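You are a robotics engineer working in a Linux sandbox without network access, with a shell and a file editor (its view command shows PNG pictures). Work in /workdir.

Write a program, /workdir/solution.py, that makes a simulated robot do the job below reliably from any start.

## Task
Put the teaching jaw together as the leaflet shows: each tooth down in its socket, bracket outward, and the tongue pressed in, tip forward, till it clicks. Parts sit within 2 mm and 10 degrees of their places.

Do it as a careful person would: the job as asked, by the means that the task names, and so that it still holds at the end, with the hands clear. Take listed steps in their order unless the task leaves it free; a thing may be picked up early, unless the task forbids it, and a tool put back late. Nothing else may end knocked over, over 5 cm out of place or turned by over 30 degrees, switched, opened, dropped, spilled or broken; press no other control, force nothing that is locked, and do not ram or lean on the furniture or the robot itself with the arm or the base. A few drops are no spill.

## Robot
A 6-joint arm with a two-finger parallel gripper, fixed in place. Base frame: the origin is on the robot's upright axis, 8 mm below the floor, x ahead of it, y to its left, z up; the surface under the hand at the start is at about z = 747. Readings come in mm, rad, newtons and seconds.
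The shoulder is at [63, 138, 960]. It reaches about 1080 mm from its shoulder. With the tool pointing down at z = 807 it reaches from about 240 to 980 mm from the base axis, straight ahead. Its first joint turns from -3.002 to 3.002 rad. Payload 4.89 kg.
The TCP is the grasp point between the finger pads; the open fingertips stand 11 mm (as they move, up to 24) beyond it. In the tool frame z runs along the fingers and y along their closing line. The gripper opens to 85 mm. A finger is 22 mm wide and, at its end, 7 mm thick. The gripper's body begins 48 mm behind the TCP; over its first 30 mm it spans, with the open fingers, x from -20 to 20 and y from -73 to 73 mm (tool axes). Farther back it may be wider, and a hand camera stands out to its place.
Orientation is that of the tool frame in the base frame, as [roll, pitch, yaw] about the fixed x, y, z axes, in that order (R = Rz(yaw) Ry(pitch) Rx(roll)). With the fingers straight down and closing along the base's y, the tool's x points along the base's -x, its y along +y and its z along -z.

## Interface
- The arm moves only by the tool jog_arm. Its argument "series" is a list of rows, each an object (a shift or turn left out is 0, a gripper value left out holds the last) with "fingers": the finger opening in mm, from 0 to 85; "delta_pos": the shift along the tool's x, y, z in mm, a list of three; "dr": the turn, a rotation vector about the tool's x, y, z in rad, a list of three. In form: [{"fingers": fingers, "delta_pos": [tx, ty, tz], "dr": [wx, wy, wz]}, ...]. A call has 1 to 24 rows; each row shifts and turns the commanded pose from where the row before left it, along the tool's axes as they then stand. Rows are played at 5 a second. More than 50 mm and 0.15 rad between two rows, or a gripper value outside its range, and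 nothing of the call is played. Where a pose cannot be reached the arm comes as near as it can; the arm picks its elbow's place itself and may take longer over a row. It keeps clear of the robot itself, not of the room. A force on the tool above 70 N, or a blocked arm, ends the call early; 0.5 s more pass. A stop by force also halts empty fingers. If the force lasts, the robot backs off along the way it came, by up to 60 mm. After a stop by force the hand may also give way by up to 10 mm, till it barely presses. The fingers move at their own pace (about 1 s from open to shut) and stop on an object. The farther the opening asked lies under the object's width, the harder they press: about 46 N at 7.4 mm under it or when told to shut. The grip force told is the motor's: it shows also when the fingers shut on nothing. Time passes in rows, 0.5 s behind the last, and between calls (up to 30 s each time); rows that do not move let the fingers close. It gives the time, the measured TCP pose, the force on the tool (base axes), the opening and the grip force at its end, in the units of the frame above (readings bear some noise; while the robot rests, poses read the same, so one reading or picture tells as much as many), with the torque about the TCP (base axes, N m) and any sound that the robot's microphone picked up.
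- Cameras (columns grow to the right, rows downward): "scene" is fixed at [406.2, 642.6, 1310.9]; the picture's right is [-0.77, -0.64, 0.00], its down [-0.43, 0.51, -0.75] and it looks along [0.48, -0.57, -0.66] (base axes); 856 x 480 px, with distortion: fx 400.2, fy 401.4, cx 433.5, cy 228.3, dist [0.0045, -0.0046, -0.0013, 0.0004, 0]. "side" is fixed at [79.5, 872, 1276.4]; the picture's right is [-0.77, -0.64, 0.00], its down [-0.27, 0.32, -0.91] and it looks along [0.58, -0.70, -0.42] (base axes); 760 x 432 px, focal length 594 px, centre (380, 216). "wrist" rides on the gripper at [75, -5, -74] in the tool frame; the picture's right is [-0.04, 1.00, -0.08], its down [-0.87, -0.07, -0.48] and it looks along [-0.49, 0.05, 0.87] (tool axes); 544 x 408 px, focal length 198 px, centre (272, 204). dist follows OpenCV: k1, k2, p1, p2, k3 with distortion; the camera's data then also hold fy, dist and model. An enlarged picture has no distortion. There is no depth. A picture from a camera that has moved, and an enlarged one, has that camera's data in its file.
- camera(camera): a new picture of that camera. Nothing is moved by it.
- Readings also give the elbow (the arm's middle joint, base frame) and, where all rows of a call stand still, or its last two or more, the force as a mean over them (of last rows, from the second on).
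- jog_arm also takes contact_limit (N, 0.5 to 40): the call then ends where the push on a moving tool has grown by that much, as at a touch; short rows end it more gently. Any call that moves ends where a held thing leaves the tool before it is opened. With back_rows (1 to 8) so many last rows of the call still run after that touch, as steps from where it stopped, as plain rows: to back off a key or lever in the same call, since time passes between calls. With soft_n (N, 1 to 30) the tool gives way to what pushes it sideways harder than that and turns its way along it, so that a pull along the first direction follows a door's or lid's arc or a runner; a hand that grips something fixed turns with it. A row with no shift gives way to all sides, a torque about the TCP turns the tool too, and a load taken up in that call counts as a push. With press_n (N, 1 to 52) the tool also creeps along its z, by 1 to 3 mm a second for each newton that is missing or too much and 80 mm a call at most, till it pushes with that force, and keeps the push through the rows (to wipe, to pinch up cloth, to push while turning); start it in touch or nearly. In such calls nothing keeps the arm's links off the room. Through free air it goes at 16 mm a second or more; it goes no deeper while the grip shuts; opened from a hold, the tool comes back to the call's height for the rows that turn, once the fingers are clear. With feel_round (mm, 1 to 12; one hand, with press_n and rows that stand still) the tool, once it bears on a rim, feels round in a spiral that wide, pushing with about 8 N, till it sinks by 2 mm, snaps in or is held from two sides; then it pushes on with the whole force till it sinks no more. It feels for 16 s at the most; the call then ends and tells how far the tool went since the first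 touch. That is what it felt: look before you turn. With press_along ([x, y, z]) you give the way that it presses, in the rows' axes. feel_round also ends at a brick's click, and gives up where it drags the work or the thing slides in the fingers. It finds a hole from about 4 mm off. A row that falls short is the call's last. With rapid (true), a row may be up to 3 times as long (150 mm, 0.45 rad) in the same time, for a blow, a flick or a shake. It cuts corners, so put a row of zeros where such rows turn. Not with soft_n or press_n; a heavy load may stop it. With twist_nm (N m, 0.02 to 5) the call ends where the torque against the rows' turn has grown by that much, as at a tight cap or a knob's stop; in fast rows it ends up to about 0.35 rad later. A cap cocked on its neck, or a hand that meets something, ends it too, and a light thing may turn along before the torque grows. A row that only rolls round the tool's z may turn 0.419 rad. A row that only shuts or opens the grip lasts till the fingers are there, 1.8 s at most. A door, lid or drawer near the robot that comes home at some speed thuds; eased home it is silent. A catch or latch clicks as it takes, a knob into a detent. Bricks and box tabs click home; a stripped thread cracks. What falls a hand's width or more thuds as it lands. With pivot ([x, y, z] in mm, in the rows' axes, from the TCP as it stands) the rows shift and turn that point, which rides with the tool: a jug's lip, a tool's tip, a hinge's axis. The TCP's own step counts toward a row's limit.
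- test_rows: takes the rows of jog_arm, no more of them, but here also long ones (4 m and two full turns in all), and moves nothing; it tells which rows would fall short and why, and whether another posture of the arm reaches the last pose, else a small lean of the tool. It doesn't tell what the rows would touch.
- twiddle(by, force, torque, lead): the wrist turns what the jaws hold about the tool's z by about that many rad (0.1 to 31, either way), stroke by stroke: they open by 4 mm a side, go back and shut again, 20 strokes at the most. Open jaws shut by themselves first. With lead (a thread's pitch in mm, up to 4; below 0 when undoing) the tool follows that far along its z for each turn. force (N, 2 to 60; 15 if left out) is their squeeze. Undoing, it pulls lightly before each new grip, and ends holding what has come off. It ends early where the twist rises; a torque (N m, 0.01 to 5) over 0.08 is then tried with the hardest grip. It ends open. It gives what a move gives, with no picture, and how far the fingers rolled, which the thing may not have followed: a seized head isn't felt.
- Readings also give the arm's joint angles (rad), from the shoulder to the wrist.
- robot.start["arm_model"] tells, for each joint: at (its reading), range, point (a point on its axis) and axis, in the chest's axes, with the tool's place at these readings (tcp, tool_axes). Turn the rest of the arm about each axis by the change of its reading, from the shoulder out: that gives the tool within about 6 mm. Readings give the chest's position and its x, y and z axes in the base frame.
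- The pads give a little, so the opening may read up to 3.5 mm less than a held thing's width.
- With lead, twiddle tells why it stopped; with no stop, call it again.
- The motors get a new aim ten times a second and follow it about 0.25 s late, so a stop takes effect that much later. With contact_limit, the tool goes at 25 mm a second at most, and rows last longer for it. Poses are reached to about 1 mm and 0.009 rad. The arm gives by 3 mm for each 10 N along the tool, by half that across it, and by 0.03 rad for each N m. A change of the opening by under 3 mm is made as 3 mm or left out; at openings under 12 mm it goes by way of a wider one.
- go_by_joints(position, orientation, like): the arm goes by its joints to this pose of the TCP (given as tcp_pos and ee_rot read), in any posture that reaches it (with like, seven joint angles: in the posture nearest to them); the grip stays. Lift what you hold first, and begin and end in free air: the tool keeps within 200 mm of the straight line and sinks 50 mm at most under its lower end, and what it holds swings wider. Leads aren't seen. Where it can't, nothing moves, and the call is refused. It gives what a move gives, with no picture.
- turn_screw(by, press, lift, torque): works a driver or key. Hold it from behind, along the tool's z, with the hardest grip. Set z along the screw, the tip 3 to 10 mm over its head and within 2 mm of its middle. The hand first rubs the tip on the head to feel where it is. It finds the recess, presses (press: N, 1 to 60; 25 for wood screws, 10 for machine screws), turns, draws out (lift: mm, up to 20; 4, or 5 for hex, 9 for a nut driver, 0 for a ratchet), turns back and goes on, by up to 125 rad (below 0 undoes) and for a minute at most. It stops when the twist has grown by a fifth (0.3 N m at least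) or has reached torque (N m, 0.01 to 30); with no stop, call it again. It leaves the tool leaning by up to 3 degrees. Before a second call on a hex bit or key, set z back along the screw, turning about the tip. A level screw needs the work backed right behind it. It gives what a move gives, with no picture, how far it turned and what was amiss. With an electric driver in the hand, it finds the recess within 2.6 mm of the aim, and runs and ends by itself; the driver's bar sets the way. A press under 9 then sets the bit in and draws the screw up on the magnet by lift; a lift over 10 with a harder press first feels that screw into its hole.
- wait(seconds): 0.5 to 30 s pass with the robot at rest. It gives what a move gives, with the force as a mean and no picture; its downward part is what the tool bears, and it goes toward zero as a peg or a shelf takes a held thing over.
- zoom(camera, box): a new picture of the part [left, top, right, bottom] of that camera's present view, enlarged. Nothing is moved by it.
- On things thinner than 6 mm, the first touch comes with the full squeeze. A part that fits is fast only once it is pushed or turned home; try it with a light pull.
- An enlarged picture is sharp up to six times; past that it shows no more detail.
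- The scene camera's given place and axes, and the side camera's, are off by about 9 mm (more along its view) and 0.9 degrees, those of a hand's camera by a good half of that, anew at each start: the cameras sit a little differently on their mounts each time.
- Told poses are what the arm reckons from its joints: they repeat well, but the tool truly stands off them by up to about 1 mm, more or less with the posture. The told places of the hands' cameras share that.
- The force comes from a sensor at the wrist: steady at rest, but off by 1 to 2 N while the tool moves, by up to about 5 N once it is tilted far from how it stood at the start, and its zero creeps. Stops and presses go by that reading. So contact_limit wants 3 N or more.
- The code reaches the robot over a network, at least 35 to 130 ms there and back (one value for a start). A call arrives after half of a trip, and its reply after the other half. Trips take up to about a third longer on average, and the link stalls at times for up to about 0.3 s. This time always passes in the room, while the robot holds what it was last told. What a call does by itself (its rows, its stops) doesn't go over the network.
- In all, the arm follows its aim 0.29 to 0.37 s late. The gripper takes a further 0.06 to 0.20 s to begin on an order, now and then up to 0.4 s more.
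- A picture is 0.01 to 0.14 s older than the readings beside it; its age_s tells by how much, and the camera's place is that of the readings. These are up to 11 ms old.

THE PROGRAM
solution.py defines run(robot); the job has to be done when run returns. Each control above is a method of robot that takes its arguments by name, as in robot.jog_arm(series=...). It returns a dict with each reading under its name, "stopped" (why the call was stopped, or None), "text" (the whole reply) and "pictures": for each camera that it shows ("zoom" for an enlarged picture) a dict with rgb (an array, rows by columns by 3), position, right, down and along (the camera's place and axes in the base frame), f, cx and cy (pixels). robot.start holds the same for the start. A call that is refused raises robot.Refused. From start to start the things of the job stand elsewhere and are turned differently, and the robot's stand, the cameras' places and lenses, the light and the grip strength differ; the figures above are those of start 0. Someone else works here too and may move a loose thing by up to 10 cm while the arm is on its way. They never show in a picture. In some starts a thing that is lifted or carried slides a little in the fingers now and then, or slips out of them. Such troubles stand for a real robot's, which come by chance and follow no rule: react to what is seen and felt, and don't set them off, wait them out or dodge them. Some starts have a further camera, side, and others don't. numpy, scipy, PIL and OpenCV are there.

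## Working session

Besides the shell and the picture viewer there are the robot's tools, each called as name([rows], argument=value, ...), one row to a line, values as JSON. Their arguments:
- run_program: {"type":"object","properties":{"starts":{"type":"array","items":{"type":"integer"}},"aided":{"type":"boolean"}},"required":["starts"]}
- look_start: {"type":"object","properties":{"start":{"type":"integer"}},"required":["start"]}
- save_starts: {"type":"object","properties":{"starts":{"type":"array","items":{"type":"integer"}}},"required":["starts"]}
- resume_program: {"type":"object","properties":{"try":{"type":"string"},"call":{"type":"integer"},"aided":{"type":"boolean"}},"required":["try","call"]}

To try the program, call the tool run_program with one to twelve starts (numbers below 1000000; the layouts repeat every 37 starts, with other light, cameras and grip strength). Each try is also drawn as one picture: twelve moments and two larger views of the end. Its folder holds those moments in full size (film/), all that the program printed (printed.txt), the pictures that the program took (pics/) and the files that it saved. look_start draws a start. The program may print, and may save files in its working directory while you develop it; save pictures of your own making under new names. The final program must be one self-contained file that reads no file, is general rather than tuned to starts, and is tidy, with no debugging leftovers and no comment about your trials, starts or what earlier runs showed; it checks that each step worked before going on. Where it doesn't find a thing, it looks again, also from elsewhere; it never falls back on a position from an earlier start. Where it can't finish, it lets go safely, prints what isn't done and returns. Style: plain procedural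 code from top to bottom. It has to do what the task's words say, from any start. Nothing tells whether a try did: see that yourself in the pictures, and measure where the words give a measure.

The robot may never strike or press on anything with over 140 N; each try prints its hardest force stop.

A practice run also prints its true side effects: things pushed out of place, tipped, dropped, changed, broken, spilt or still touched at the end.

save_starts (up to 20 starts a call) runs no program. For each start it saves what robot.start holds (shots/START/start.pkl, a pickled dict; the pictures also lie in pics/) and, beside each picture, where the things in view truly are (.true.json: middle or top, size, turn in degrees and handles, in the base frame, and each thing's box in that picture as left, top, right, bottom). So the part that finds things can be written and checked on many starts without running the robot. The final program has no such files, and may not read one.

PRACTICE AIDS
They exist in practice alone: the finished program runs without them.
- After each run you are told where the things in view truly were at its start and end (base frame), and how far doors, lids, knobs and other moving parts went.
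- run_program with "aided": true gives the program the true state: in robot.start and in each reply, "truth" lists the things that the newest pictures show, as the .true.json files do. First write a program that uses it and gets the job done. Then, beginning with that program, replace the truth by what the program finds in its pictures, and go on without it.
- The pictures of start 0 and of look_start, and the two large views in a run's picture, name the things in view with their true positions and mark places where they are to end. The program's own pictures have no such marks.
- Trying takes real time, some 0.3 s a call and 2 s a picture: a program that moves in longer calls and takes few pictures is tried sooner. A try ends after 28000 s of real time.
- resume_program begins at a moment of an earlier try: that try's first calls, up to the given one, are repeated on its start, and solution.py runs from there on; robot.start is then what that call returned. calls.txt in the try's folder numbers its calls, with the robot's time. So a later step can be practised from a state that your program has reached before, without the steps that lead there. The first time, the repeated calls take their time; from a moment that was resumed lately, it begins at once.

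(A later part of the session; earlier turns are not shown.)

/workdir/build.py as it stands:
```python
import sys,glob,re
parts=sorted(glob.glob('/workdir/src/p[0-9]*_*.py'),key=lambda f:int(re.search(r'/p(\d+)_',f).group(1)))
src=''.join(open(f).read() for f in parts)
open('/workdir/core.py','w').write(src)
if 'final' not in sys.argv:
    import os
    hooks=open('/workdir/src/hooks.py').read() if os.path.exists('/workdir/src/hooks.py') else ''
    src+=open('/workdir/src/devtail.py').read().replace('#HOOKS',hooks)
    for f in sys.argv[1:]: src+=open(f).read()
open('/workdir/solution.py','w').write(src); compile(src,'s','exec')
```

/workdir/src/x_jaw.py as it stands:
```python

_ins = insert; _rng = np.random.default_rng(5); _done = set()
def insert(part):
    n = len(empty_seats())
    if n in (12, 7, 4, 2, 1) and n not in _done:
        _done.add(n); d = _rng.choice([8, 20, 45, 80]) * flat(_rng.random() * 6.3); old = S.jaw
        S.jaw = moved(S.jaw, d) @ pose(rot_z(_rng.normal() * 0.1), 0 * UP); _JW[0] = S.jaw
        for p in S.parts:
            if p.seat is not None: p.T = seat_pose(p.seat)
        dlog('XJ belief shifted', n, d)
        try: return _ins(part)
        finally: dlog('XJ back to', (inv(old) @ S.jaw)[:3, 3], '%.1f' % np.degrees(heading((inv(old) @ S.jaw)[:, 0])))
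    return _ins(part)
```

View /workdir/tmp/a.png

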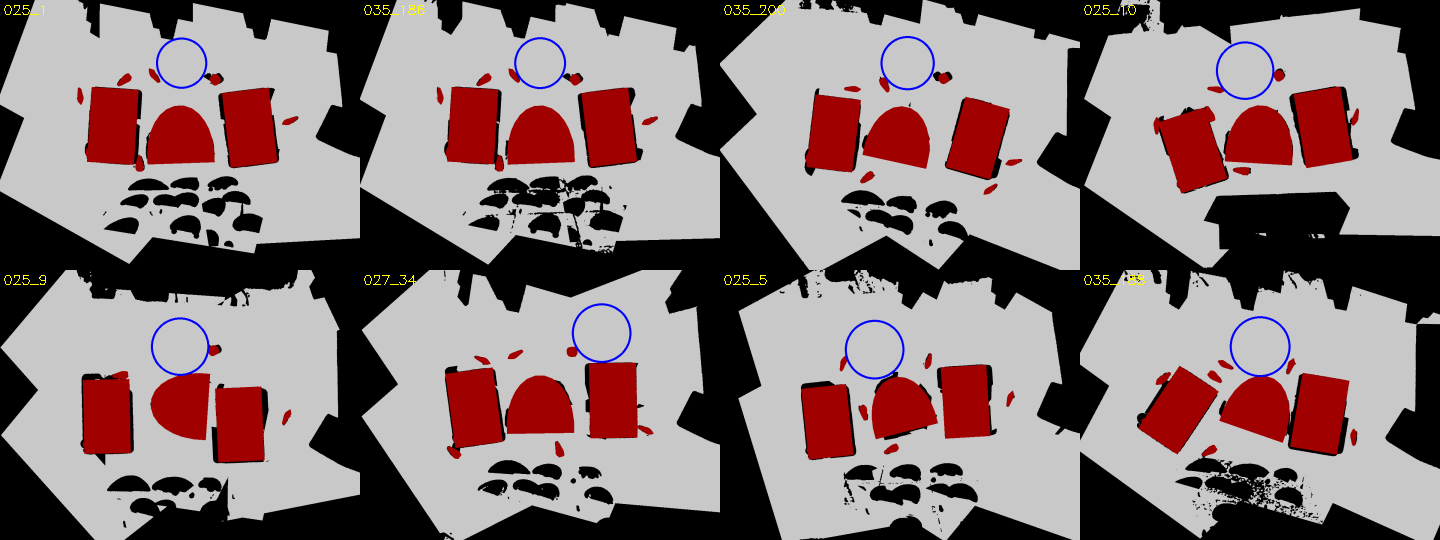

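```bash
cd /workdir && sed -i 's/(12, 7, 4, 2, 1)/(12, 3, 1)/' src/x_jaw.py && python3 build.py src/x_jaw.py && cp -r src tmp/src_037
```

```text
(no output)
```

run_program(starts=[195,196,197], aided=true)

```text
start 195: the program ran to its end; ended at 1374 s after 683 calls; force stops 0; side effects: none; picture: runs/037_start195/film.png
truly, at the start (base frame, mm): teaching jaw middle [605.0, 413.0, 772.0], turned -93.0 degrees; incisor middle [454.0, 266.0, 752.0], turned 108.0 degrees; incisor middle [548.0, 731.0, 752.0], turned 10.0 degrees; incisor middle [576.0, 67.0, 752.0], turned -154.0 degrees; incisor middle [677.0, 224.0, 782.0], turned 108.0 degrees; canine tooth middle [605.0, 659.0, 785.0], turned -77.0 degrees; canine tooth middle [639.0, 147.0, 786.0], turned 135.0 degrees; premolar middle [546.0, 648.0, 782.0], turned -71.0 degrees; premolar middle [536.0, 245.0, 754.0], turned -5.0 degrees; premolar middle [616.0, 598.0, 783.0], turned -55.0 degrees; premolar middle [725.0, 350.0, 754.0], turned 58.0 degrees; large molar middle [409.0, 475.0, 772.0], turned -150.0 degrees; large molar middle [696.0, 165.0, 780.0], turned 108.0 degrees; small molar middle [620.0, 206.0, 780.0], turned 118.0 degrees; small molar middle [557.0, 587.0, 780.0], turned 100.0 degrees; model tongue middle [758.0, 181.0, 789.0], turned 18.0 degrees
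truly, at the end (base frame, mm): teaching jaw middle [605.0, 413.0, 772.0], turned -94.0 degrees; incisor middle [536.0, 408.0, 799.0], turned -81.0 degrees; incisor middle [542.0, 389.0, 799.0], turned -62.0 degrees; incisor middle [537.0, 427.0, 799.0], turned -105.0 degrees; incisor middle [545.0, 444.0, 799.0], turned -125.0 degrees; canine tooth middle [560.0, 459.0, 802.0], turned -141.0 degrees; canine tooth middle [555.0, 372.0, 802.0], turned -45.0 degrees; premolar middle [603.0, 481.0, 798.0], turned -161.0 degrees; premolar middle [581.0, 472.0, 798.0], turned -154.0 degrees; premolar middle [595.0, 346.0, 798.0], turned -26.0 degrees; premolar middle [573.0, 357.0, 798.0], turned -34.0 degrees; large molar middle [624.0, 336.0, 797.0], turned -15.0 degrees; large molar middle [633.0, 488.0, 797.0], turned -172.0 degrees; small molar middle [658.0, 329.0, 796.0], turned -6.0 degrees; small molar middle [667.0, 489.0, 796.0], turned 179.0 degrees; model tongue middle [634.0, 411.0, 789.0], turned -96.0 degrees
Looking again: the jaw is no longer where it was.
Looking again: the jaw is no longer where it was.
Looking again: the jaw is no longer where it was.
The jaw is put together.

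start 196: the program ran to its end; ended at 1170 s after 628 calls; force stops 0; side effects: none; picture: runs/037_start196/film.png
truly, at the start (base frame, mm): teaching jaw middle [587.0, 322.0, 760.0], turned -89.0 degrees; incisor middle [780.0, 587.0, 741.0], turned 165.0 degrees; incisor middle [619.0, 645.0, 741.0], turned -130.0 degrees; incisor middle [450.0, 111.0, 741.0], turned -25.0 degrees; incisor middle [664.0, 105.0, 772.0], turned -110.0 degrees; canine tooth middle [643.0, 565.0, 775.0], turned -107.0 degrees; canine tooth middle [543.0, -23.0, 743.0], turned -7.0 degrees; premolar middle [584.0, 554.0, 770.0], turned 105.0 degrees; premolar middle [786.0, -32.0, 743.0], turned 66.0 degrees; premolar middle [655.0, 504.0, 770.0], turned 101.0 degrees; premolar middle [743.0, 216.0, 743.0], turned 43.0 degrees; large molar middle [421.0, 452.0, 760.0], turned 155.0 degrees; large molar middle [653.0, 43.0, 769.0], turned 80.0 degrees; small molar middle [605.0, 115.0, 768.0], turned 86.0 degrees; small molar middle [596.0, 493.0, 769.0], turned -68.0 degrees; model tongue middle [715.0, 28.0, 778.0], turned -10.0 degrees
truly, at the end (base frame, mm): teaching jaw middle [587.0, 322.0, 760.0], turned -89.0 degrees; incisor middle [525.0, 348.0, 787.0], turned -121.0 degrees; incisor middle [518.0, 311.0, 787.0], turned -77.0 degrees; incisor middle [526.0, 293.0, 787.0], turned -56.0 degrees; incisor middle [518.0, 330.0, 787.0], turned -102.0 degrees; canine tooth middle [539.0, 365.0, 790.0], turned -137.0 degrees; canine tooth middle [540.0, 277.0, 790.0], turned -41.0 degrees; premolar middle [580.0, 389.0, 786.0], turned -159.0 degrees; premolar middle [560.0, 264.0, 786.0], turned -28.0 degrees; premolar middle [582.0, 254.0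, 786.0], turned -21.0 degrees; premolar middle [558.0, 379.0, 786.0], turned -150.0 degrees; large molar middle [612.0, 245.0, 785.0], turned -11.0 degrees; large molar middle [610.0, 398.0, 785.0], turned -167.0 degrees; small molar middle [646.0, 242.0, 785.0], turned 1.0 degrees; small molar middle [644.0, 403.0, 785.0], turned -176.0 degrees; model tongue middle [617.0, 322.0, 778.0], turned -90.0 degrees
Looking again: stopped in row 6: the held thing left the tool; the commanded pose is now the measured one.
Looking again: the jaw is no longer where it was.
Looking again: the jaw is no longer where it was.
The jaw is put together.

start 197: the program ran to its end; ended at 1259 s after 662 calls; force stops 0; side effects: none; picture: runs/037_start197/film.png
truly, at the start (base frame, mm): teaching jaw middle [770.0, 234.0, 766.0], turned -96.0 degrees; incisor middle [597.0, 413.0, 746.0], turned -115.0 degrees; incisor middle [808.0, 591.0, 746.0], turned 1.0 degrees; incisor middle [587.0, 111.0, 746.0], turned 168.0 degrees; incisor middle [796.0, 1.0, 777.0], turned -117.0 degrees; canine tooth middle [800.0, 501.0, 779.0], turned 108.0 degrees; canine tooth middle [711.0, -13.0, 779.0], turned 54.0 degrees; premolar middle [743.0, 483.0, 777.0], turned 89.0 degrees; premolar middle [663.0, -66.0, 748.0], turned 170.0 degrees; premolar middle [819.0, 442.0, 775.0], turned 113.0 degrees; premolar middle [787.0, 94.0, 748.0], turned -50.0 degrees; large molar middle [580.0, 340.0, 766.0], turned 67.0 degrees; large molar middle [760.0, -49.0, 774.0], turned 54.0 degrees; small molar middle [748.0, 37.0, 774.0], turned -36.0 degrees; small molar middle [762.0, 424.0, 774.0], turned -162.0 degrees; model tongue middle [808.0, -89.0, 783.0], turned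 -36.0 degrees
truly, at the end (base frame, mm): teaching jaw middle [770.0, 234.0, 766.0], turned -96.0 degrees; incisor middle [703.0, 251.0, 793.0], turned -107.0 degrees; incisor middle [707.0, 213.0, 793.0], turned -64.0 degrees; incisor middle [701.0, 231.0, 793.0], turned -84.0 degrees; incisor middle [712.0, 267.0, 793.0], turned -128.0 degrees; canine tooth middle [728.0, 282.0, 796.0], turned -143.0 degrees; canine tooth middle [719.0, 195.0, 796.0], turned -48.0 degrees; premolar middle [771.0, 302.0, 791.0], turned -164.0 degrees; premolar middle [737.0, 179.0, 791.0], turned -31.0 degrees; premolar middle [749.0, 294.0, 791.0], turned -158.0 degrees; premolar middle [758.0, 168.0, 791.0], turned -27.0 degrees; large molar middle [786.0, 156.0, 790.0], turned -17.0 degrees; large molar middle [801.0, 307.0, 791.0], turned -173.0 degrees; small molar middle [820.0, 148.0, 790.0], turned -8.0 degrees; small molar middle [837.0, 308.0, 790.0], turned 178.0 degrees; model tongue middle [800.0, 231.0, 783.0], turned -97.0 degrees
Looking again: the jaw is no longer where it was.
Looking again: the jaw is no longer where it was.
Looking again: the jaw is no longer where it was.
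The jaw is put together.
```

```bash
cd /workdir; for d in runs/037_*; do echo $d; grep "XJ bel\|FINAL\|jaw err\|FAILED\| NO \|  ! \|^lay" $d/dlog.txt | cut -c1-70 | tr '\n' ';'; done
```

```text
runs/037_start195
XJ belief shifted 12 [ 16.6 -41.8   0. ];jaw_unmoved c197 #82 NO 0.0s;fit_jaw c200 #84 FAILED 0.1s;  ! insert c195 #81 the jaw is no longer where it was;lay_down c201 #84 done 1.1s;fit_jaw c217 #89 FAILED 0.1s;lay_down c304 #118 done 1.0s;XJ belief shifted 3 [-18.2  77.9   0. ];jaw_unmoved c488 #169 NO 0.0s;fit_jaw c491 #171 FAILED 0.0s;  ! insert c485 #168 the jaw is no longer where it was;lay_down c492 #171 done 1.1s;fit_jaw c509 #176 FAILED 0.0s;XJ belief shifted 1 [-16.9  10.8   0. ];jaw_unmoved c588 #203 NO 0.0s;fit_jaw c591 #205 FAILED 0.0s;  ! insert c585 #202 the jaw is no longer where it was;lay_down c592 #205 done 1.5s;fit_jaw c610 #210 FAILED 0.0s;FINAL worst mm, yaw, tilt [2.  2.5 0. ];jaw err [-0.5  1.1  0. ] size -0.3 table 0.3 lack [0, 0, 0, 0, 0, 0];runs/037_start196
XJ belief shifted 12 [ 16.6 -41.8   0. ];jaw_unmoved c203 #82 NO 0.0s;  ! insert c201 #81 stopped in row 6: the held thing left the tool; th;fit_jaw c209 #84 FAILED 0.1s;jaw_unmoved c417 #150 NO 0.0s;XJ belief shifted 3 [-18.2  77.9   0. ];jaw_unmoved c441 #158 NO 0.0s;fit_jaw c444 #160 FAILED 0.0s;  ! insert c439 #157 the jaw is no longer where it was;lay_down c445 #160 done 1.1s;fit_jaw c461 #165 FAILED 0.0s;jaw_unmoved c496 #180 NO 0.0s;XJ belief shifted 1 [-16.9  10.8   0. ];jaw_unmoved c541 #194 NO 0.0s;fit_jaw c544 #196 FAILED 0.0s;  ! insert c539 #193 the jaw is no longer where it was;lay_down c545 #196 done 1.6s;fit_jaw c561 #201 FAILED 0.0s;FINAL worst mm, yaw, tilt [1.1 2.9 4. ];jaw err [ 0.3 -0.1  0.1] size -0.2 table -0.6 lack [0, 0, 0, 0, 0, 0];runs/037_start197
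XJ belief shifted 12 [ 16.6 -41.8   0. ];jaw_unmoved c202 #82 NO 0.0s;fit_jaw c205 #84 FAILED 0.1s;  ! insert c200 #81 the jaw is no longer where it was;lay_down c206 #84 done 1.1s;fit_jaw c222 #89 FAILED 0.1s;XJ belief shifted 3 [-18.2  77.9   0. ];lay_down c451 #160 done 1.0s;jaw_unmoved c473 #166 NO 0.0s;fit_jaw c476 #168 FAILED 0.0s;  ! insert c471 #165 the jaw is no longer where it was;lay_down c477 #168 done 1.1s;fit_jaw c494 #173 FAILED 0.0s;XJ belief shifted 1 [-16.9  10.8   0. ];jaw_unmoved c572 #200 NO 0.0s;fit_jaw c575 #202 FAILED 0.0s;  ! insert c570 #199 the jaw is no longer where it was;lay_down c576 #202 done 1.6s;fit_jaw c593 #207 FAILED 0.0s;FINAL worst mm, yaw, tilt [1.4 5.  3. ];jaw err [ 0.7  1.3 -0.2] size 0.2 table 0.0 lack [0, 0, 0, 0, 0, 0];
```

```bash
cd /workdir && ls && python3 build.py final && wc -l solution.py && python3 -c "import ast;ast.parse(open('solution.py').read())" && grep -n "truth\|open(\|pickle" solution.py | head
```

```text
build.py
c1.py
c2.py
c3.py
c4.py
c5.py
c6.py
c7.py
c8.py
cal.pkl
cal5.pkl
cal6.pkl
core.py
dev.py
dev0.py
dl.sh
dl2.sh
dl3.sh
e.py
ed.py
g1.py
items.pkl
items2.pkl
j1.py
j2.py
j3.py
j4.py
j5.py
j6.py
k1.py
k2.py
k3.py
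k4.py
k5.py
k6.py
k7.py
l1.py
l2.py
l3.py
leaf.pkl
m1.py
m2.py
m3.py
m4.py
m5.py
m6.py
m7.py
m8.py
m9.py
mkres.py
mont.py
n1.py
n2.py
n3.py
n4.py
n5.py
n6.py
n7.py
n8.py
o1.py
o10.py
o11.py
o2.py
o3.py
o4.py
o5.py
o6.py
o7.py
o8.py
o9.py
p1.py
p2.py
pics
rp.py
runs
sh.py
shapes.pkl
shots
solution.py
src
start0
summ.sh
t1.py
t2.py
t3.py
t4.py
tab.py
tmp
1720 solution.py
```

```bash
cd /workdir && sed -n 1,620p solution.py
```

```text
"""Put the teaching jaw together: the teeth from the back to the front, then the tongue.

The hand camera is calibrated on the jaw's sockets. Every part is then measured by fitting
its shape to pictures: where it rests, in the fingers, and at last in its seat.
Lengths are in mm, angles in rad, poses are 4 x 4 matrices in the base frame.
"""
from types import SimpleNamespace as Record

import cv2
import numpy as np
from scipy.ndimage import gaussian_filter
from scipy.optimize import least_squares, minimize
from scipy.spatial.transform import Rotation

S = Record()  # what is known of the robot and the table at present


class Setback(Exception):
    """A step did not work out."""


# ---------------------------------------------------------------- geometry

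UP = np.array([0.0, 0.0, 1.0])
DOWN = np.diag([-1.0, 1.0, -1.0])  # the tool's axes with the fingers straight down


def norm(v):
    return np.linalg.norm(v, axis=-1)


def unit(v):
    v = np.asarray(v, float)
    return v / np.maximum(norm(v), 1e-9)[..., None]


def heading(v):
    return np.arctan2(v[1], v[0])


def flat(angle):
    return np.array([np.cos(angle), np.sin(angle), 0.0])


def rot(v):
    v = np.array(v, float)
    return cv2.Rodrigues(v)[0] if v.ndim == 1 else Rotation.from_rotvec(v).as_matrix()


def rot_x(angle):
    return rot(np.multiply.outer(angle, [1, 0, 0]))


def rot_y(angle):
    return rot(np.multiply.outer(angle, [0, 1, 0]))


def rot_z(angle):
    return rot(np.multiply.outer(angle, [0, 0, 1]))


def turn_of(R):
    return Rotation.from_matrix(R).as_rotvec()


def swing(a, b):
    """The least turn that takes direction a to direction b."""
    axis = np.cross(a, b)
    return rot(unit(axis) * np.arctan2(norm(axis), np.sum(a * b, -1))[..., None])


def pose(R, p):
    R, p = np.asarray(R), np.asarray(p)
    T = np.zeros(np.broadcast_shapes(R.shape[:-2], p.shape[:-1]) + (4, 4))
    T[..., :3, :3], T[..., :3, 3], T[..., 3, 3] = R, p, 1
    return T


def moved(T, shift):
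    return pose(T[..., :3, :3], T[..., :3, 3] + shift)


def inv(T):
    return np.linalg.inv(T)


def apply(T, points):
    """Points given in the frame T (or in each of a stack of frames), in the outer frame."""
    shift = T[:3, 3] if T.ndim == 2 else T[:, None, :3, 3]
    return np.asarray(points, float) @ np.swapaxes(T[..., :3, :3], -1, -2) + shift


def oval(a, b, power, count=24):
    """A level ring of points between an ellipse (power 2) and a rectangle."""
    t = np.linspace(0, 2 * np.pi, count, endpoint=False)
    r = (abs(np.cos(t)) ** power + abs(np.sin(t)) ** power) ** (-1 / power)
    return np.column_stack([a * r * np.cos(t), b * r * np.sin(t), 0 * t])


def grid(*axes):
    return np.stack(np.meshgrid(*axes, indexing="ij"), -1).reshape(-1, len(axes)).astype(float)


# ---------------------------------------------------------------- the kit

# The parts at full size, in the leaflet's order. A part's frame has z up and its origin
# where the root begins; the bracket, or the tongue's tip, is toward -y.
# crown rings: z, half width, front, back, squareness; root rings: z, half width, half depth.
KIT = {
    "small molar": dict(
        crown=[(0, 11.9, -11.4, 11.4, 3), (3.8, 13.1, -12.9, 12.9, 3.6),
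               (8.9, 14.6, -13.8, 13.8, 3.4), (14.2, 15, -13.7, 13.6, 3.1),
               (18.1, 13.9, -12.6, 12.4, 3.3), (21.4, 11.7, -10.8, 10.5, 4.5),
               (23.9, 8.4, -7.6, 7.4, 4)],
        root=[(0, 11.9, 11.4), (-8, 10, 10), (-26.6, 6.3, 3)], squareness=3,
        bracket=(-15.6, 11.3)),
    "large molar": dict(
        crown=[(0, 14.1, -13.1, 13.1, 3), (2.4, 14.7, -14.6, 14.6, 3.7),
               (8.1, 17.3, -15.8, 15.8, 3.2), (14.3, 17.5, -15.8, 15.8, 3.1),
               (18.2, 16.5, -14.3, 14.2, 3.4), (22.2, 13.8, -12.5, 12.1, 4.3),
               (24.7, 9.9, -8.3, 7.8, 3.7)],
        root=[(0, 14.1, 13.1), (-8.2, 11.6, 11.7), (-26.5, 7.4, 3.3)], squareness=3,
        bracket=(-17.4, 11)),
    "premolar": dict(
        crown=[(0, 7.7, -9.9, 9.9, 2.2), (3.4, 9, -12, 12, 2.2), (8.7, 9.8, -12.4, 12.4, 2.4),
               (16.4, 10.8, -11.7, 11.7, 2.3), (19.5, 10.1, -11.2, 11.1, 2.2),
               (23.7, 6, -10.1, 9.9, 2.5), (26.3, 1.1, -8.3, 8.3, 3.4)],
        root=[(0, 7.7, 9.9), (-24.5, 3.7, 5.2), (-26.8, 1.9, 2.6)], squareness=2.2,
        bracket=(-13.8, 12.1)),
    "canine": dict(
        crown=[(0, 7.4, -9.6, 9.6, 2.2), (5.1, 9.3, -11.4, 11.4, 2.1),
               (12.1, 10.1, -11.2, 11.2, 2.1), (18.8, 10.8, -10.3, 9.3, 2),
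               (24.7, 9.8, -8.6, 6.1, 2.1), (29.7, 6.6, -6.7, 2.7, 2.2),
               (34.6, 1.3, -4.4, -1.8, 2.2)],
        root=[(0, 7.4, 9.6), (-24.9, 4, 5), (-27.3, 1, 1.3)], squareness=2.2,
        bracket=(-13.1, 15.7)),
    "incisor": dict(
        crown=[(0, 5.4, -8, 8, 2.2), (3.9, 6, -9.6, 9.5, 2.5), (10.5, 6.9, -8.9, 9.1, 2.5),
               (14.6, 7.3, -8.2, 7.8, 3.3), (20.5, 8.2, -6.8, 4.6, 2.8),
               (26.2, 8.4, -4.8, 0.8, 3.4), (28.8, 7.9, -3.9, -1.2, 3.4)],
        root=[(0, 5.4, 8), (-24.4, 3.1, 4.3), (-26.8, 1.2, 2)], squareness=2.2,
        bracket=(-11.1, 13)),
    "tongue": dict(
        crown=[(0, 23.6, -45.5, 46, 2.4), (3, 25.3, -47, 47.3, 2.3), (9, 25.8, -47.6, 47.7, 2.3),
               (15, 25.7, -47, 47, 2.3), (19.9, 24.2, -43.4, 44.5, 2.3),
               (24.9, 19.9, -24, 34.6, 2.4), (27.5, 11, 0, 25, 2.3)],
        root=[(0, 7.6, 19), (-11.8, 6.3, 17.5)], squareness=5, flare=0.0064),
}

# One half of the arch, in the jaw's frame (z = 0 at the sockets' rims):
# part, x, y, turn in degrees, the rim's half width, half depth and squareness.
SOCKETS = [("incisor", 9.62, -70.70, 11.4, 7.0, 9.4, 2.2),
           ("incisor", 27.44, -63.40, 31.9, 7.0, 9.4, 2.2),
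           ("canine", 43.84, -49.30, 47.4, 9.2, 10.9, 2.1),
           ("premolar", 57.67, -29.75, 60.0, 9.2, 11.3, 2.2),
           ("premolar", 67.74, -7.98, 69.5, 9.2, 11.3, 2.2),
           ("large molar", 76.12, 21.57, 78.3, 15.3, 14.25, 3.0),
           ("small molar", 80.45, 56.15, 87.1, 13.25, 12.6, 3.0)]
JAW_HEIGHT, MOUTH_DEPTH, CHAMFER = 51.8, 17.0, 1.23
SEATS = [Record(kind=kind, T=pose(rot_z(side * np.radians(turn)), [side * x, y, 0]), rim=rim)
         for kind, x, y, turn, *rim in SOCKETS for side in (1, -1)]
SEATS.append(Record(kind="tongue", T=moved(np.eye(4), [0, 27.8, -16.3]), rim=(9.7, 21.05, 4.5)))
RACK_HEIGHT = 35.7
TOLERANCE, TURN_TOLERANCE, ARM_ERROR = 1.8, np.radians(10), 1.0
LEAFLET_SIZE, LEAFLET_LEAN = np.array([400.0, 285.0]), np.radians(30)
CROWN, ROOT, BRACKET, FLESH = range(4)  # the colours that are told apart


def skin_of(rings):
    """Points about 2 mm apart in height on the surface through the rings."""
    bands = [np.linspace(a, b, int(abs(b[0, 2] - a[0, 2]) / 2.5) + 1, endpoint=False)
             for a, b in zip(rings, rings[1:])]
    return np.vstack(bands + [rings[-1:]]).reshape(-1, 3)


def model_of(crown, root, squareness, bracket=None, flare=0):
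    """A part at this kit's size: the convex pieces that a camera sees, and its skin."""
    count = 32 if bracket else 64
    crown = np.array([oval(a, (back - front) / 2, power, count) + [0, (front + back) / 2, z]
                      for z, a, front, back, power in crown])
    crown[..., 0] *= 1 + flare * crown[..., 1]
    crown *= S.size
    root = S.size * np.array([oval(a, b, squareness, 32) + z * UP for z, a, b in root])
    pieces, upper = {CROWN: np.vstack(crown), ROOT: np.vstack(root)}, skin_of(crown)
    if bracket:
        plate = oval(5.1, 5.1, 3.5, 16)[:, [0, 2, 1]] + [0, *bracket]
        pieces[BRACKET] = S.size * np.vstack([plate + [0, 0.2, 0], plate + [0, 1.5, 0]])
        upper = np.vstack([upper, pieces[BRACKET]])
    top = crown[-1, 0, 2]
    return Record(pieces=pieces, colours=list(pieces) if bracket else [FLESH], crown=upper,
                  skin=np.vstack([upper, skin_of(root)]), top=top, middle=0.45 * top * UP,
                  depth=-root[-1, 0, 2], view=45 if bracket else 72)


def rims(inset=0.0, depth=0.0, count=24):
    """The rims of all seats, in the jaw's frame."""
    return S.size * np.array([
        apply(s.T, oval(s.rim[0] - inset, s.rim[1] - inset, s.rim[2], count) - depth * UP)
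        for s in SEATS])


def arch(front, rear, back, z):
    """A line round the arch, `front` to `rear` outside the sockets' middles."""
    half = [[x, y, z] + out * flat(np.radians(turn - 90))
            for out, (_, x, y, turn, *_) in zip(np.linspace(front, rear, 7), SOCKETS)]
    half = np.array(half + [[half[-1][0], back, z]])
    return apply(S.jaw, S.size * np.vstack([half[::-1] * [-1, 1, 1], half]))


def gum_hull():
    return np.vstack([arch(17, 22, 80, -41), arch(12, 17, 76, -3)])


def seat_pose(seat):
    T = SEATS[seat].T
    return S.jaw @ pose(T[:3, :3], S.size * T[:3, 3])


def empty_seats(kind=None):
    taken = [part.seat for part in S.parts]
    return [i for i, seat in enumerate(SEATS) if i not in taken and kind in (None, seat.kind)]


def middle_of(part):
    return apply(part.T, S.models[part.kind].middle)


def loose(kind=None):
    return [part for part in S.parts if part.seat is None and kind in (None, part.kind)]


def bare_skin(kind, T):
    """The points of a part's skin that are not down in a hole."""
    return apply(T, S.models[kind].crown if sunk(kind, T) else S.models[kind].skin)


def other_than(part):
    return [other for other in S.parts if other is not part]


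# ---------------------------------------------------------------- the arm's shape

UPPER_ARM, FOREARM, SIDESTEP, WRIST, HAND = 425.0, 392.0, 134.0, 100.0, 242.0
JOINT_LIMITS = np.array([(-2.5, -0.9, 0.11, -1.1, 0.3, -3), (2.5, 1.75, 2.75, 4.7, 2.84, 3)])
CRUISE = 100.0  # height over the table that clears everything but the leaflet


def tool_at(q):
    """The tool's pose for each row of six joint angles."""
    base = rot_z(q[:, 0])
    upper, fore = base @ rot_y(q[:, 1]), base @ rot_y(q[:, 1] + q[:, 2])
    wrist = fore @ rot_y(-q[:, 3])
    R = wrist @ rot_x(np.pi / 2 - q[:, 4]) @ rot_z(-q[:, 5]) @ DOWN
    return pose(R, S.shoulder + UPPER_ARM * upper[..., 2] + FOREARM * fore[..., 2]
                + SIDESTEP * base[..., 1] + WRIST * wrist[..., 0] + HAND * R[..., 2])


def joints_for(Ts):
    """Joint angles for a stack of tool poses; one out of reach has a straight elbow."""
    R = Ts[:, :3, :3]
    p = Ts[:, :3, 3] - HAND * R[..., 2] - S.shoulder
    base = heading(p.T) - np.arcsin(SIDESTEP / np.maximum(norm(p[:, :2]), SIDESTEP))
    back = rot_z(-base)
    R, p = back @ R, np.einsum("nij,nj->ni", back, p)
    pitch, side = np.arctan2(-R[:, 0, 2], -R[:, 2, 2]), np.arcsin(R[:, 1, 2].clip(-1, 1))
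    out, up = p[:, 0] - WRIST * np.cos(pitch), p[:, 2] + WRIST * np.sin(pitch)
    bend = (out ** 2 + up ** 2 - UPPER_ARM ** 2 - FOREARM ** 2) / (2 * UPPER_ARM * FOREARM)
    elbow = np.arccos(bend.clip(-1, 1))
    lift = np.arctan2(out, up) - np.arctan2(np.sin(elbow), UPPER_ARM / FOREARM + np.cos(elbow))
    rest = rot_x(-side) @ rot_y(-pitch) @ R @ DOWN
    return np.column_stack([base, lift, elbow, lift + elbow - pitch, np.pi / 2 - side,
                            -heading(rest[:, :, 0].T)])


def reachable(Ts):
    """Whether the joints allow each pose, with the camera clear of the wrist and the base."""
    q, palm = joints_for(Ts), Ts[:, :3, 3] - 100 * Ts[:, :3, 2] - S.shoulder
    return (np.all((q > JOINT_LIMITS[0]) & (q < JOINT_LIMITS[1]), 1) & (Ts[:, 2, 2] < -0.2)
            & (q[:, 4] < 2.6 + 0.15 * abs(q[:, 5] + 1.9)) & (norm(palm[:, :2]) > 310))


def tip_reach(opening):
    """How far the fingertips stand beyond the TCP."""
    return np.interp(opening, [0, 20, 30, 55, 70, 85], [24.3, 24.4, 23.9, 20.3, 16.5, 11])


# Balls (x, y, z, radius) that outline a finger, from the middle of its tip's inner edge.
FINGER = np.vstack([
    grid([-8.5, -4, 0, 4, 8.5], [0, 7], [0], [0]),
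    grid([-11, 11], [0, 7], [-2.5, -6, -10, -15, -21, -28, -35], [0]),
    grid([-8, 0, 8], [13], [-7, -14, -24], [0]),
    grid([-16, 0, 16], [3, 12], [-42], [4]),
    grid([-11, 11], [20], [-44], [4]),
    grid([-11, 0, 11], [29], [-49], [4]),
    grid([-14, 14], [2, 28], [-62], [7])])
PALM = np.vstack([
    grid([0], [-50, 0, 50], [-72], [24]), [(-40, 0, -100, 20)],
    grid([0], [0], [-125, -160], [42]), grid([0], [0], [-200, -250], [52])])


def arm_balls(Ts, opening, every=1):
    """Centres and radii of balls that outline the hand, the wrist and the forearm."""
    opening = np.broadcast_to(opening, len(Ts))
    shift = np.column_stack([0 * opening, opening / 2, tip_reach(opening), 0 * opening])
    finger = FINGER[::every] + shift[:, None]
    camera = [[*apply(S.eye, [0, 0, -16]), 23], [55, 0, -125, 20]]
    fixed = np.tile(np.vstack([PALM, camera]), (len(Ts), 1, 1))
    hand = np.hstack([finger, finger * [-1, -1, 1, 1], fixed])
    q = joints_for(Ts)
    base = rot_z(q[:, 0])
    fore = (base @ rot_y(q[:, 1] + q[:, 2]))[..., 2]
    end = S.shoulder + UPPER_ARM * (base @ rot_y(q[:, 1]))[..., 2] + FOREARM * fore
    arm = [end + d * base[..., 1] for d in (SIDESTEP, 86, 38, -10)]
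    arm += [end - d * fore for d in (55, 110, 180)]
    arm.append(1.25 * arm[0] - 0.25 * (Ts[:, :3, 3] - HAND * Ts[:, :3, 2]))
    return (np.hstack([apply(Ts, hand[..., :3]), np.stack(arm, 1)]),
            np.r_[hand[0, :, 3], [44] * 7, 57])


def leaflet_gap(centres, radii):
    """How far each set of balls is from the leaflet."""
    if S.leaflet is None:
        return np.full(centres.shape[:-2], np.inf)
    p = apply(inv(S.leaflet.T), centres)
    width, height = LEAFLET_SIZE * S.leaflet.size
    out = np.stack([-p[..., 0], abs(p[..., 1]) - width / 2 - 5, p[..., 2] - height - 5], -1)
    return (norm(np.maximum(out, 0)) - radii).min(-1)


def headroom(Ts):
    """By how much the arm and its load are in free air at each pose."""
    centres, radii = arm_balls(Ts, S.opening if S.held else 55, 4)
    if S.held:
        load = apply(Ts @ S.in_hand, S.models[S.held.kind].skin[::-13])
        centres, radii = np.hstack([centres, load]), np.r_[radii, np.zeros(load.shape[1])]
    lowest = (centres[..., 2] - radii).min(1)
    return np.minimum(lowest - S.table - CRUISE, leaflet_gap(centres, radii) - 35)


# ---------------------------------------------------------------- moving

def note(reply):
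    R = Rotation.from_euler("xyz", reply["ee_rot"]).as_matrix()
    S.tool = pose(R, reply["tcp_pos"])
    S.opening, S.force = reply["opening"], np.array(reply["force"])
    S.clicked = S.clicked or "snap" in str(reply.get("heard"))
    if S.held:
        S.held.T = S.tool @ S.in_hand


def play(rows, **guard):
    """Plays rows; tells whether a touch that was asked for ended them."""
    for i in range(0, len(rows), 24):
        try:
            reply = S.robot.jog_arm(series=rows[i:i + 24], **guard)
        except S.robot.Refused as refusal:
            raise Setback(f"a move was refused: {refusal}")
        note(reply)
        stop = reply["stopped"]
        if stop and guard and "left the tool" not in stop:
            return True
        if stop:
            raise Setback(stop)
    return False


def rows_through(path):
    rows = []
    for a, b in zip(path, path[1:]):
        step = inv(a) @ b
        rows.append({"delta_pos": step[:3, 3].tolist(), "dr": turn_of(step[:3, :3]).tolist()})
    return rows


def line(a, b, step):
    """Poses along the straight way from a to b."""
    shift, turn = b[:3, 3] - a[:3, 3], turn_of(b[:3, :3] @ a[:3, :3].T)
    t = np.linspace(0, 1, int(max(norm(shift) / step, norm(turn) / 0.1)) + 2)[:, None]
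    return pose(rot(t * turn) @ a[:3, :3], a[:3, 3] + t * shift)


def sweep(a, b):
    """Poses on the way from a to b on which all joints turn evenly."""
    qa, qb = joints_for(np.array([a, b]))
    fine = tool_at(np.linspace(qa, qb, 21))
    steps = inv(fine[:-1]) @ fine[1:]
    count = 20 * max(norm(steps[:, :3, 3]).max() / (35 if S.held else 46),
                     norm(turn_of(steps[:, :3, :3])).max() / 0.14)
    return tool_at(np.linspace(qa, qb, int(count) + 2))


def glide(T, step=15, **guard):
    return play(rows_through(line(S.tool, T, step)), **guard)


def raised(T, height):
    """The pose that much higher, drawn in as far as the arm's reach demands."""
    inward = flat(heading(S.shoulder - T[:3, 3]))
    Ts = moved(T, height * UP + np.arange(0, 300, 2)[:, None] * inward)
    return Ts[np.argmax(joints_for(Ts)[:, 2] > 0.1)]


def rise(height):
    glide(raised(S.tool, height))


def travel(T, fingers=None):
    """Goes up into free air, over, and down to the pose."""
    ends = np.array([S.tool, T])
    for extra in (0, 15, 35, 60, 100, 150, 220):
        a, b = (raised(end, max(extra - room, 0)) for end, room in zip(ends, headroom(ends)))
        way = sweep(a, b)
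        if headroom(way).min() > -8:
            break
    else:
        raise Setback("there is no free way for the arm")
    over = rows_through(way)
    if fingers is not None:
        over[0]["fingers"] = float(min(fingers, 85))
    pause = rows_through([T, T])
    play(rows_through(line(S.tool, a, 30)) + over + pause + rows_through(line(b, T, 30)))
    miss = norm(S.tool[:3, 3] - T[:3, 3])
    if miss > 12:
        raise Setback(f"the arm fell {miss:.0f} mm short of its aim")


def set_fingers(opening):
    play([{"fingers": float(np.clip(opening, 0, 85))}])


# ---------------------------------------------------------------- pictures

def told_pose(shot):
    return pose(np.column_stack([shot["right"], shot["down"], shot["along"]]), shot["position"])


def camera_of(pic):
    return pic.told @ S.mount


def project(pic, points):
    seen = apply(inv(camera_of(pic)), points)
    return seen[..., :2] / np.maximum(seen[..., 2:], 5) * pic.f + pic.centre


def sample(image, pixels):
    """The image's values at the pixels, NaN outside it."""
    at = pixels.reshape(-1, pixels.shape[-2], 2).astype(np.float32)
    values = cv2.remap(image, at, None, cv2.INTER_LINEAR, borderValue=(np.nan,) * 4)
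    return values.reshape(pixels.shape[:-1] + image.shape[2:])


def fill_hull(image, points, value):
    hull = cv2.convexHull(np.round(16 * points).astype(np.int32))
    cv2.fillConvexPoly(image, hull, float(value), shift=4)


def contours(mask):
    return cv2.findContours(mask, cv2.RETR_EXTERNAL, cv2.CHAIN_APPROX_SIMPLE)[0]


def covered(pic, solids, margin=2):
    """The pixels that convex solids, each given by its points, cover."""
    mask = np.zeros(pic.light.shape, np.uint8)
    for points in solids:
        fill_hull(mask, project(pic, points), 1)
    return cv2.dilate(mask, None, iterations=margin) > 0


def develop(shot):
    """A picture as logarithms of brightness, redness and blueness, NaN behind the fingers."""
    logs = np.log(cv2.GaussianBlur(shot["rgb"].astype(np.float32), (0, 0), 0.7) + 8)
    pic = Record(told=told_pose(shot), f=shot["f"], light=logs[..., 1].copy(),
                 centre=np.array([shot["cx"], shot["cy"]]) - 0.5,
                 hue=logs[..., ::2] - logs[..., 1:2])
    inner, tip = S.opening / 2, tip_reach(S.opening)
    hand = [grid([-12, 12], [inner - 0.5, inner + 8], [tip + 1, tip - 40]),
            grid([-9, 9], [inner + 5, inner + 14], [tip - 6, tip - 40]),
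            np.vstack([grid([-20, 20], [inner - 1, inner + 32], [tip - 38]),
                       grid([-21, 21], [0, 70], [-52, -80])])]
    solids = [apply(S.tool, box * [1, side, 1]) for box in hand for side in (1, -1)]
    pic.light[covered(pic, solids)] = np.nan
    return pic


def photo(point, half):
    """An enlarged picture of all that is within `half` of the point."""
    lens = S.lens
    size = np.array(lens["rgb"].shape[1::-1])
    seen = apply(inv(S.tool @ S.eye @ S.mount), point)
    span = np.clip(lens["f"] * half / seen[2] / size[1], 1 / 12, 1 / 2) * size
    middle = np.clip(lens["f"] * seen[:2] / seen[2] + [lens["cx"], lens["cy"]], span, size - span)
    box = np.round(np.r_[middle - span, middle + span]).astype(int).tolist()
    return develop(S.robot.zoom(camera="wrist", box=box)["pictures"]["zoom"])


def past_load(pic):
    """The picture, blanked where a held part hides the view."""
    if S.held:
        pic.light[covered(pic, [apply(S.held.T, S.models[S.held.kind].skin)], 12)] = np.nan
    return pic


def look(point, half, side=UP, distance=170, roll=None, hiding=None):
    """Takes the camera where it sees the point from about that side, and takes a picture.

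    roll is the last joint's angle, where that matters. With hiding, a map of heights,
    it seeks a free line of sight other than the present one.
    """
    side = unit(side)
    sides = unit(side + grid(*[[-0.9, -0.5, -0.2, 0, 0.2, 0.5, 0.9]] * 2, [0]))
    astray = 5 * norm(sides - side)
    if hiding is not None:
        rays = np.arange(12, 150, 6)[:, None, None] * sides
        rays = rays + (point + oval(12, 12, 2, 6))[:, None, None]
        hit = (height_at(hiding, rays) > rays[..., 2]) | (leaflet_gap(rays[..., None, :], 3) < 0)
        astray += 5 * (hit.any(1) + 2 * hit.mean(1)).mean(0)
        astray += 4 * ramp(norm(sides - unit((S.tool @ S.eye)[:3, 3] - point)), 0.45, 0)
    options = grid(range(len(sides)), np.arange(-3, 3.2, 0.35), [0.12, 0.3],
                   [-0.4, 0, 0.4] if roll is None else [0], [0, 25, 60, 120])
    which, yaw, low, across, farther = options.T
    which = which.astype(int)
    aim = unit(np.column_stack([-low - 0.2 * half / distance, across, np.ones_like(low)]))
    R = rot_z(yaw) @ DOWN
    R = swing(np.einsum("nij,nj->ni", R, aim), -sides[which]) @ R
    Ts = pose(R, point + (distance + farther)[:, None] * sides[which] - R @ S.eye[:3, 3])
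    rolls, now = joints_for(Ts)[:, 5], joints_for(S.tool[None])[0, 5]
    cost = (astray[which] + 4 * (1 + R[:, 2, 2]) + farther / 60 + 2 * abs(across) * half / distance
            + (0.35 * abs(rolls - now) if roll is None else abs(rolls - roll)))
    order = np.argsort(cost)
    order = order[reachable(Ts[order])]
    for batch in np.array_split(order, 20):
        free = batch[headroom(Ts[batch]) > 0] if len(batch) else []
        if len(free):
            travel(Ts[free[0]], None if S.held else 55)
            return photo(point, half)
    raise Setback("the camera cannot get a view of a place")


def ramp(x, zero, one):
    return np.clip((x - zero) / (one - zero), 0, 1)


def typical_hue(pic):
    return np.median(pic.hue[::4, ::4], (0, 1))


def redness(pic):
    return ramp(pic.hue[..., 0] - typical_hue(pic)[0], 0.15, 0.35).astype(np.float32)


# ---------------------------------------------------------------- finding the jaw

def match_jaw(pic, jaw, reach, step, turns=(0,), sizes=(1,)):
    """Searches round a pose for where the empty seats look dark and the filled ones bright.

    Gives the mean contrast there, and the pose, scaled by the size that suits best.
    """
    edge = 1 + 0.8 * step
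    bright, dark = rims(0.8 - edge, count=8), rims(0.8 + edge, count=8)
    for seat in (part.seat for part in S.parts if part.seat is not None):
        bright[seat] = dark[seat] + 14 * UP
        dark[seat] += 28 * SEATS[seat].T[:3, 1]
    shifts = grid(*[np.arange(-reach, reach + 0.1, step)] * 2, [0])
    best = (-1, jaw)
    for turn, size in grid(turns, sizes):
        T = jaw @ pose(size * rot_z(turn), 0 * UP)
        a, b = (sample(pic.light, project(pic, apply(T, np.vstack(p)) + shifts[:, None]))
                for p in (bright, dark))
        contrast = np.nansum((a - b).clip(-0.4, 0.4), 1) / (np.isfinite(a - b).sum(1) + 10)
        if contrast.max() > best[0]:
            best = (contrast.max(), moved(T, shifts[contrast.argmax()]))
    return best


def jaw_shows(pic, jaw, least=0.2):
    """Whether the jaw shows with that contrast at this pose, and nowhere near it with more."""
    here, elsewhere = (match_jaw(pic, jaw, reach, step)[0] for reach, step in ((2, 1), (45, 3)))
    return here > max(least, elsewhere - 0.025)


def rim_edges(pic, jaw, reach):
    """Points on the open seats' rims, the pixels where they show, and the rims' normals."""
    outer, inner, around, within = (project(pic, apply(jaw, rims(*where)))
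                                    for where in ((0, 0), (CHAMFER, CHAMFER), (-1.5, 0), (3, 0)))
    along = np.roll(outer, -1, 1) - np.roll(outer, 1, 1)
    normal = unit(along[..., ::-1] * [-1, 1])
    offsets = np.linspace(-reach, reach, 31) * pic.f / norm(camera_of(pic)[:3, 3] - jaw[:3, 3])

    def rise_at(pixels):
        a, b = (sample(pic.light, pixels[:, :, None] + (offsets + d)[:, None] * normal[:, :, None])
                for d in (0.6, -0.6))
        return a - b

    shows = (np.sum((outer - inner) * normal, -1) > 0)[..., None]
    merit = np.sqrt(abs(rise_at(outer))) + shows * np.sqrt(np.maximum(rise_at(inner), 0))
    hollow = (sample(pic.light, around) - sample(pic.light, within) > 0.1).mean(1) > 0.5
    good = (merit.max(-1) > 0.35) & (hollow & np.isin(range(len(SEATS)), empty_seats()))[:, None]
    return rims()[good], (outer + offsets[merit.argmax(-1)][..., None] * normal)[good], normal[good]


def fit_jaw(pics, jaw, calibrate):
    """Fits the jaw's pose to its rims; to calibrate, also its size and the camera's mount."""
    mount = S.mount
    stiffness = np.r_[[0.01] * 5 + [0.25] * 6 if calibrate else [2] * 3 + [100] * 8,
                      [5] * 3 * len(pics)]
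    x = np.zeros(len(stiffness))

    def poses(x):
        S.mount = mount @ pose(rot(x[8:11] / 500), x[5:8])
        T = jaw @ pose((1 + x[4] / 100) * rot_z(x[2] / 100), x[[0, 1, 3]])
        return T, [moved(T, sag) for sag in x[11:].reshape(-1, 3)]

    def misfit(x):
        off = np.hstack([np.sum((project(pic, apply(T, points)) - pixels) * normals, 1)
                         for pic, T, (points, pixels, normals) in zip(pics, poses(x)[1], seen)])
        return np.r_[off / (1 + (off / 0.7) ** 2) ** 0.25, stiffness * x]

    for search, reach in ((24 if calibrate else 4, 2.5), (3, 1.8), (1, 1.2), (0, 0.8), (0, 0.8)):
        seen = [rim_edges(pic, match_jaw(pic, T, search, 1)[1], reach)
```

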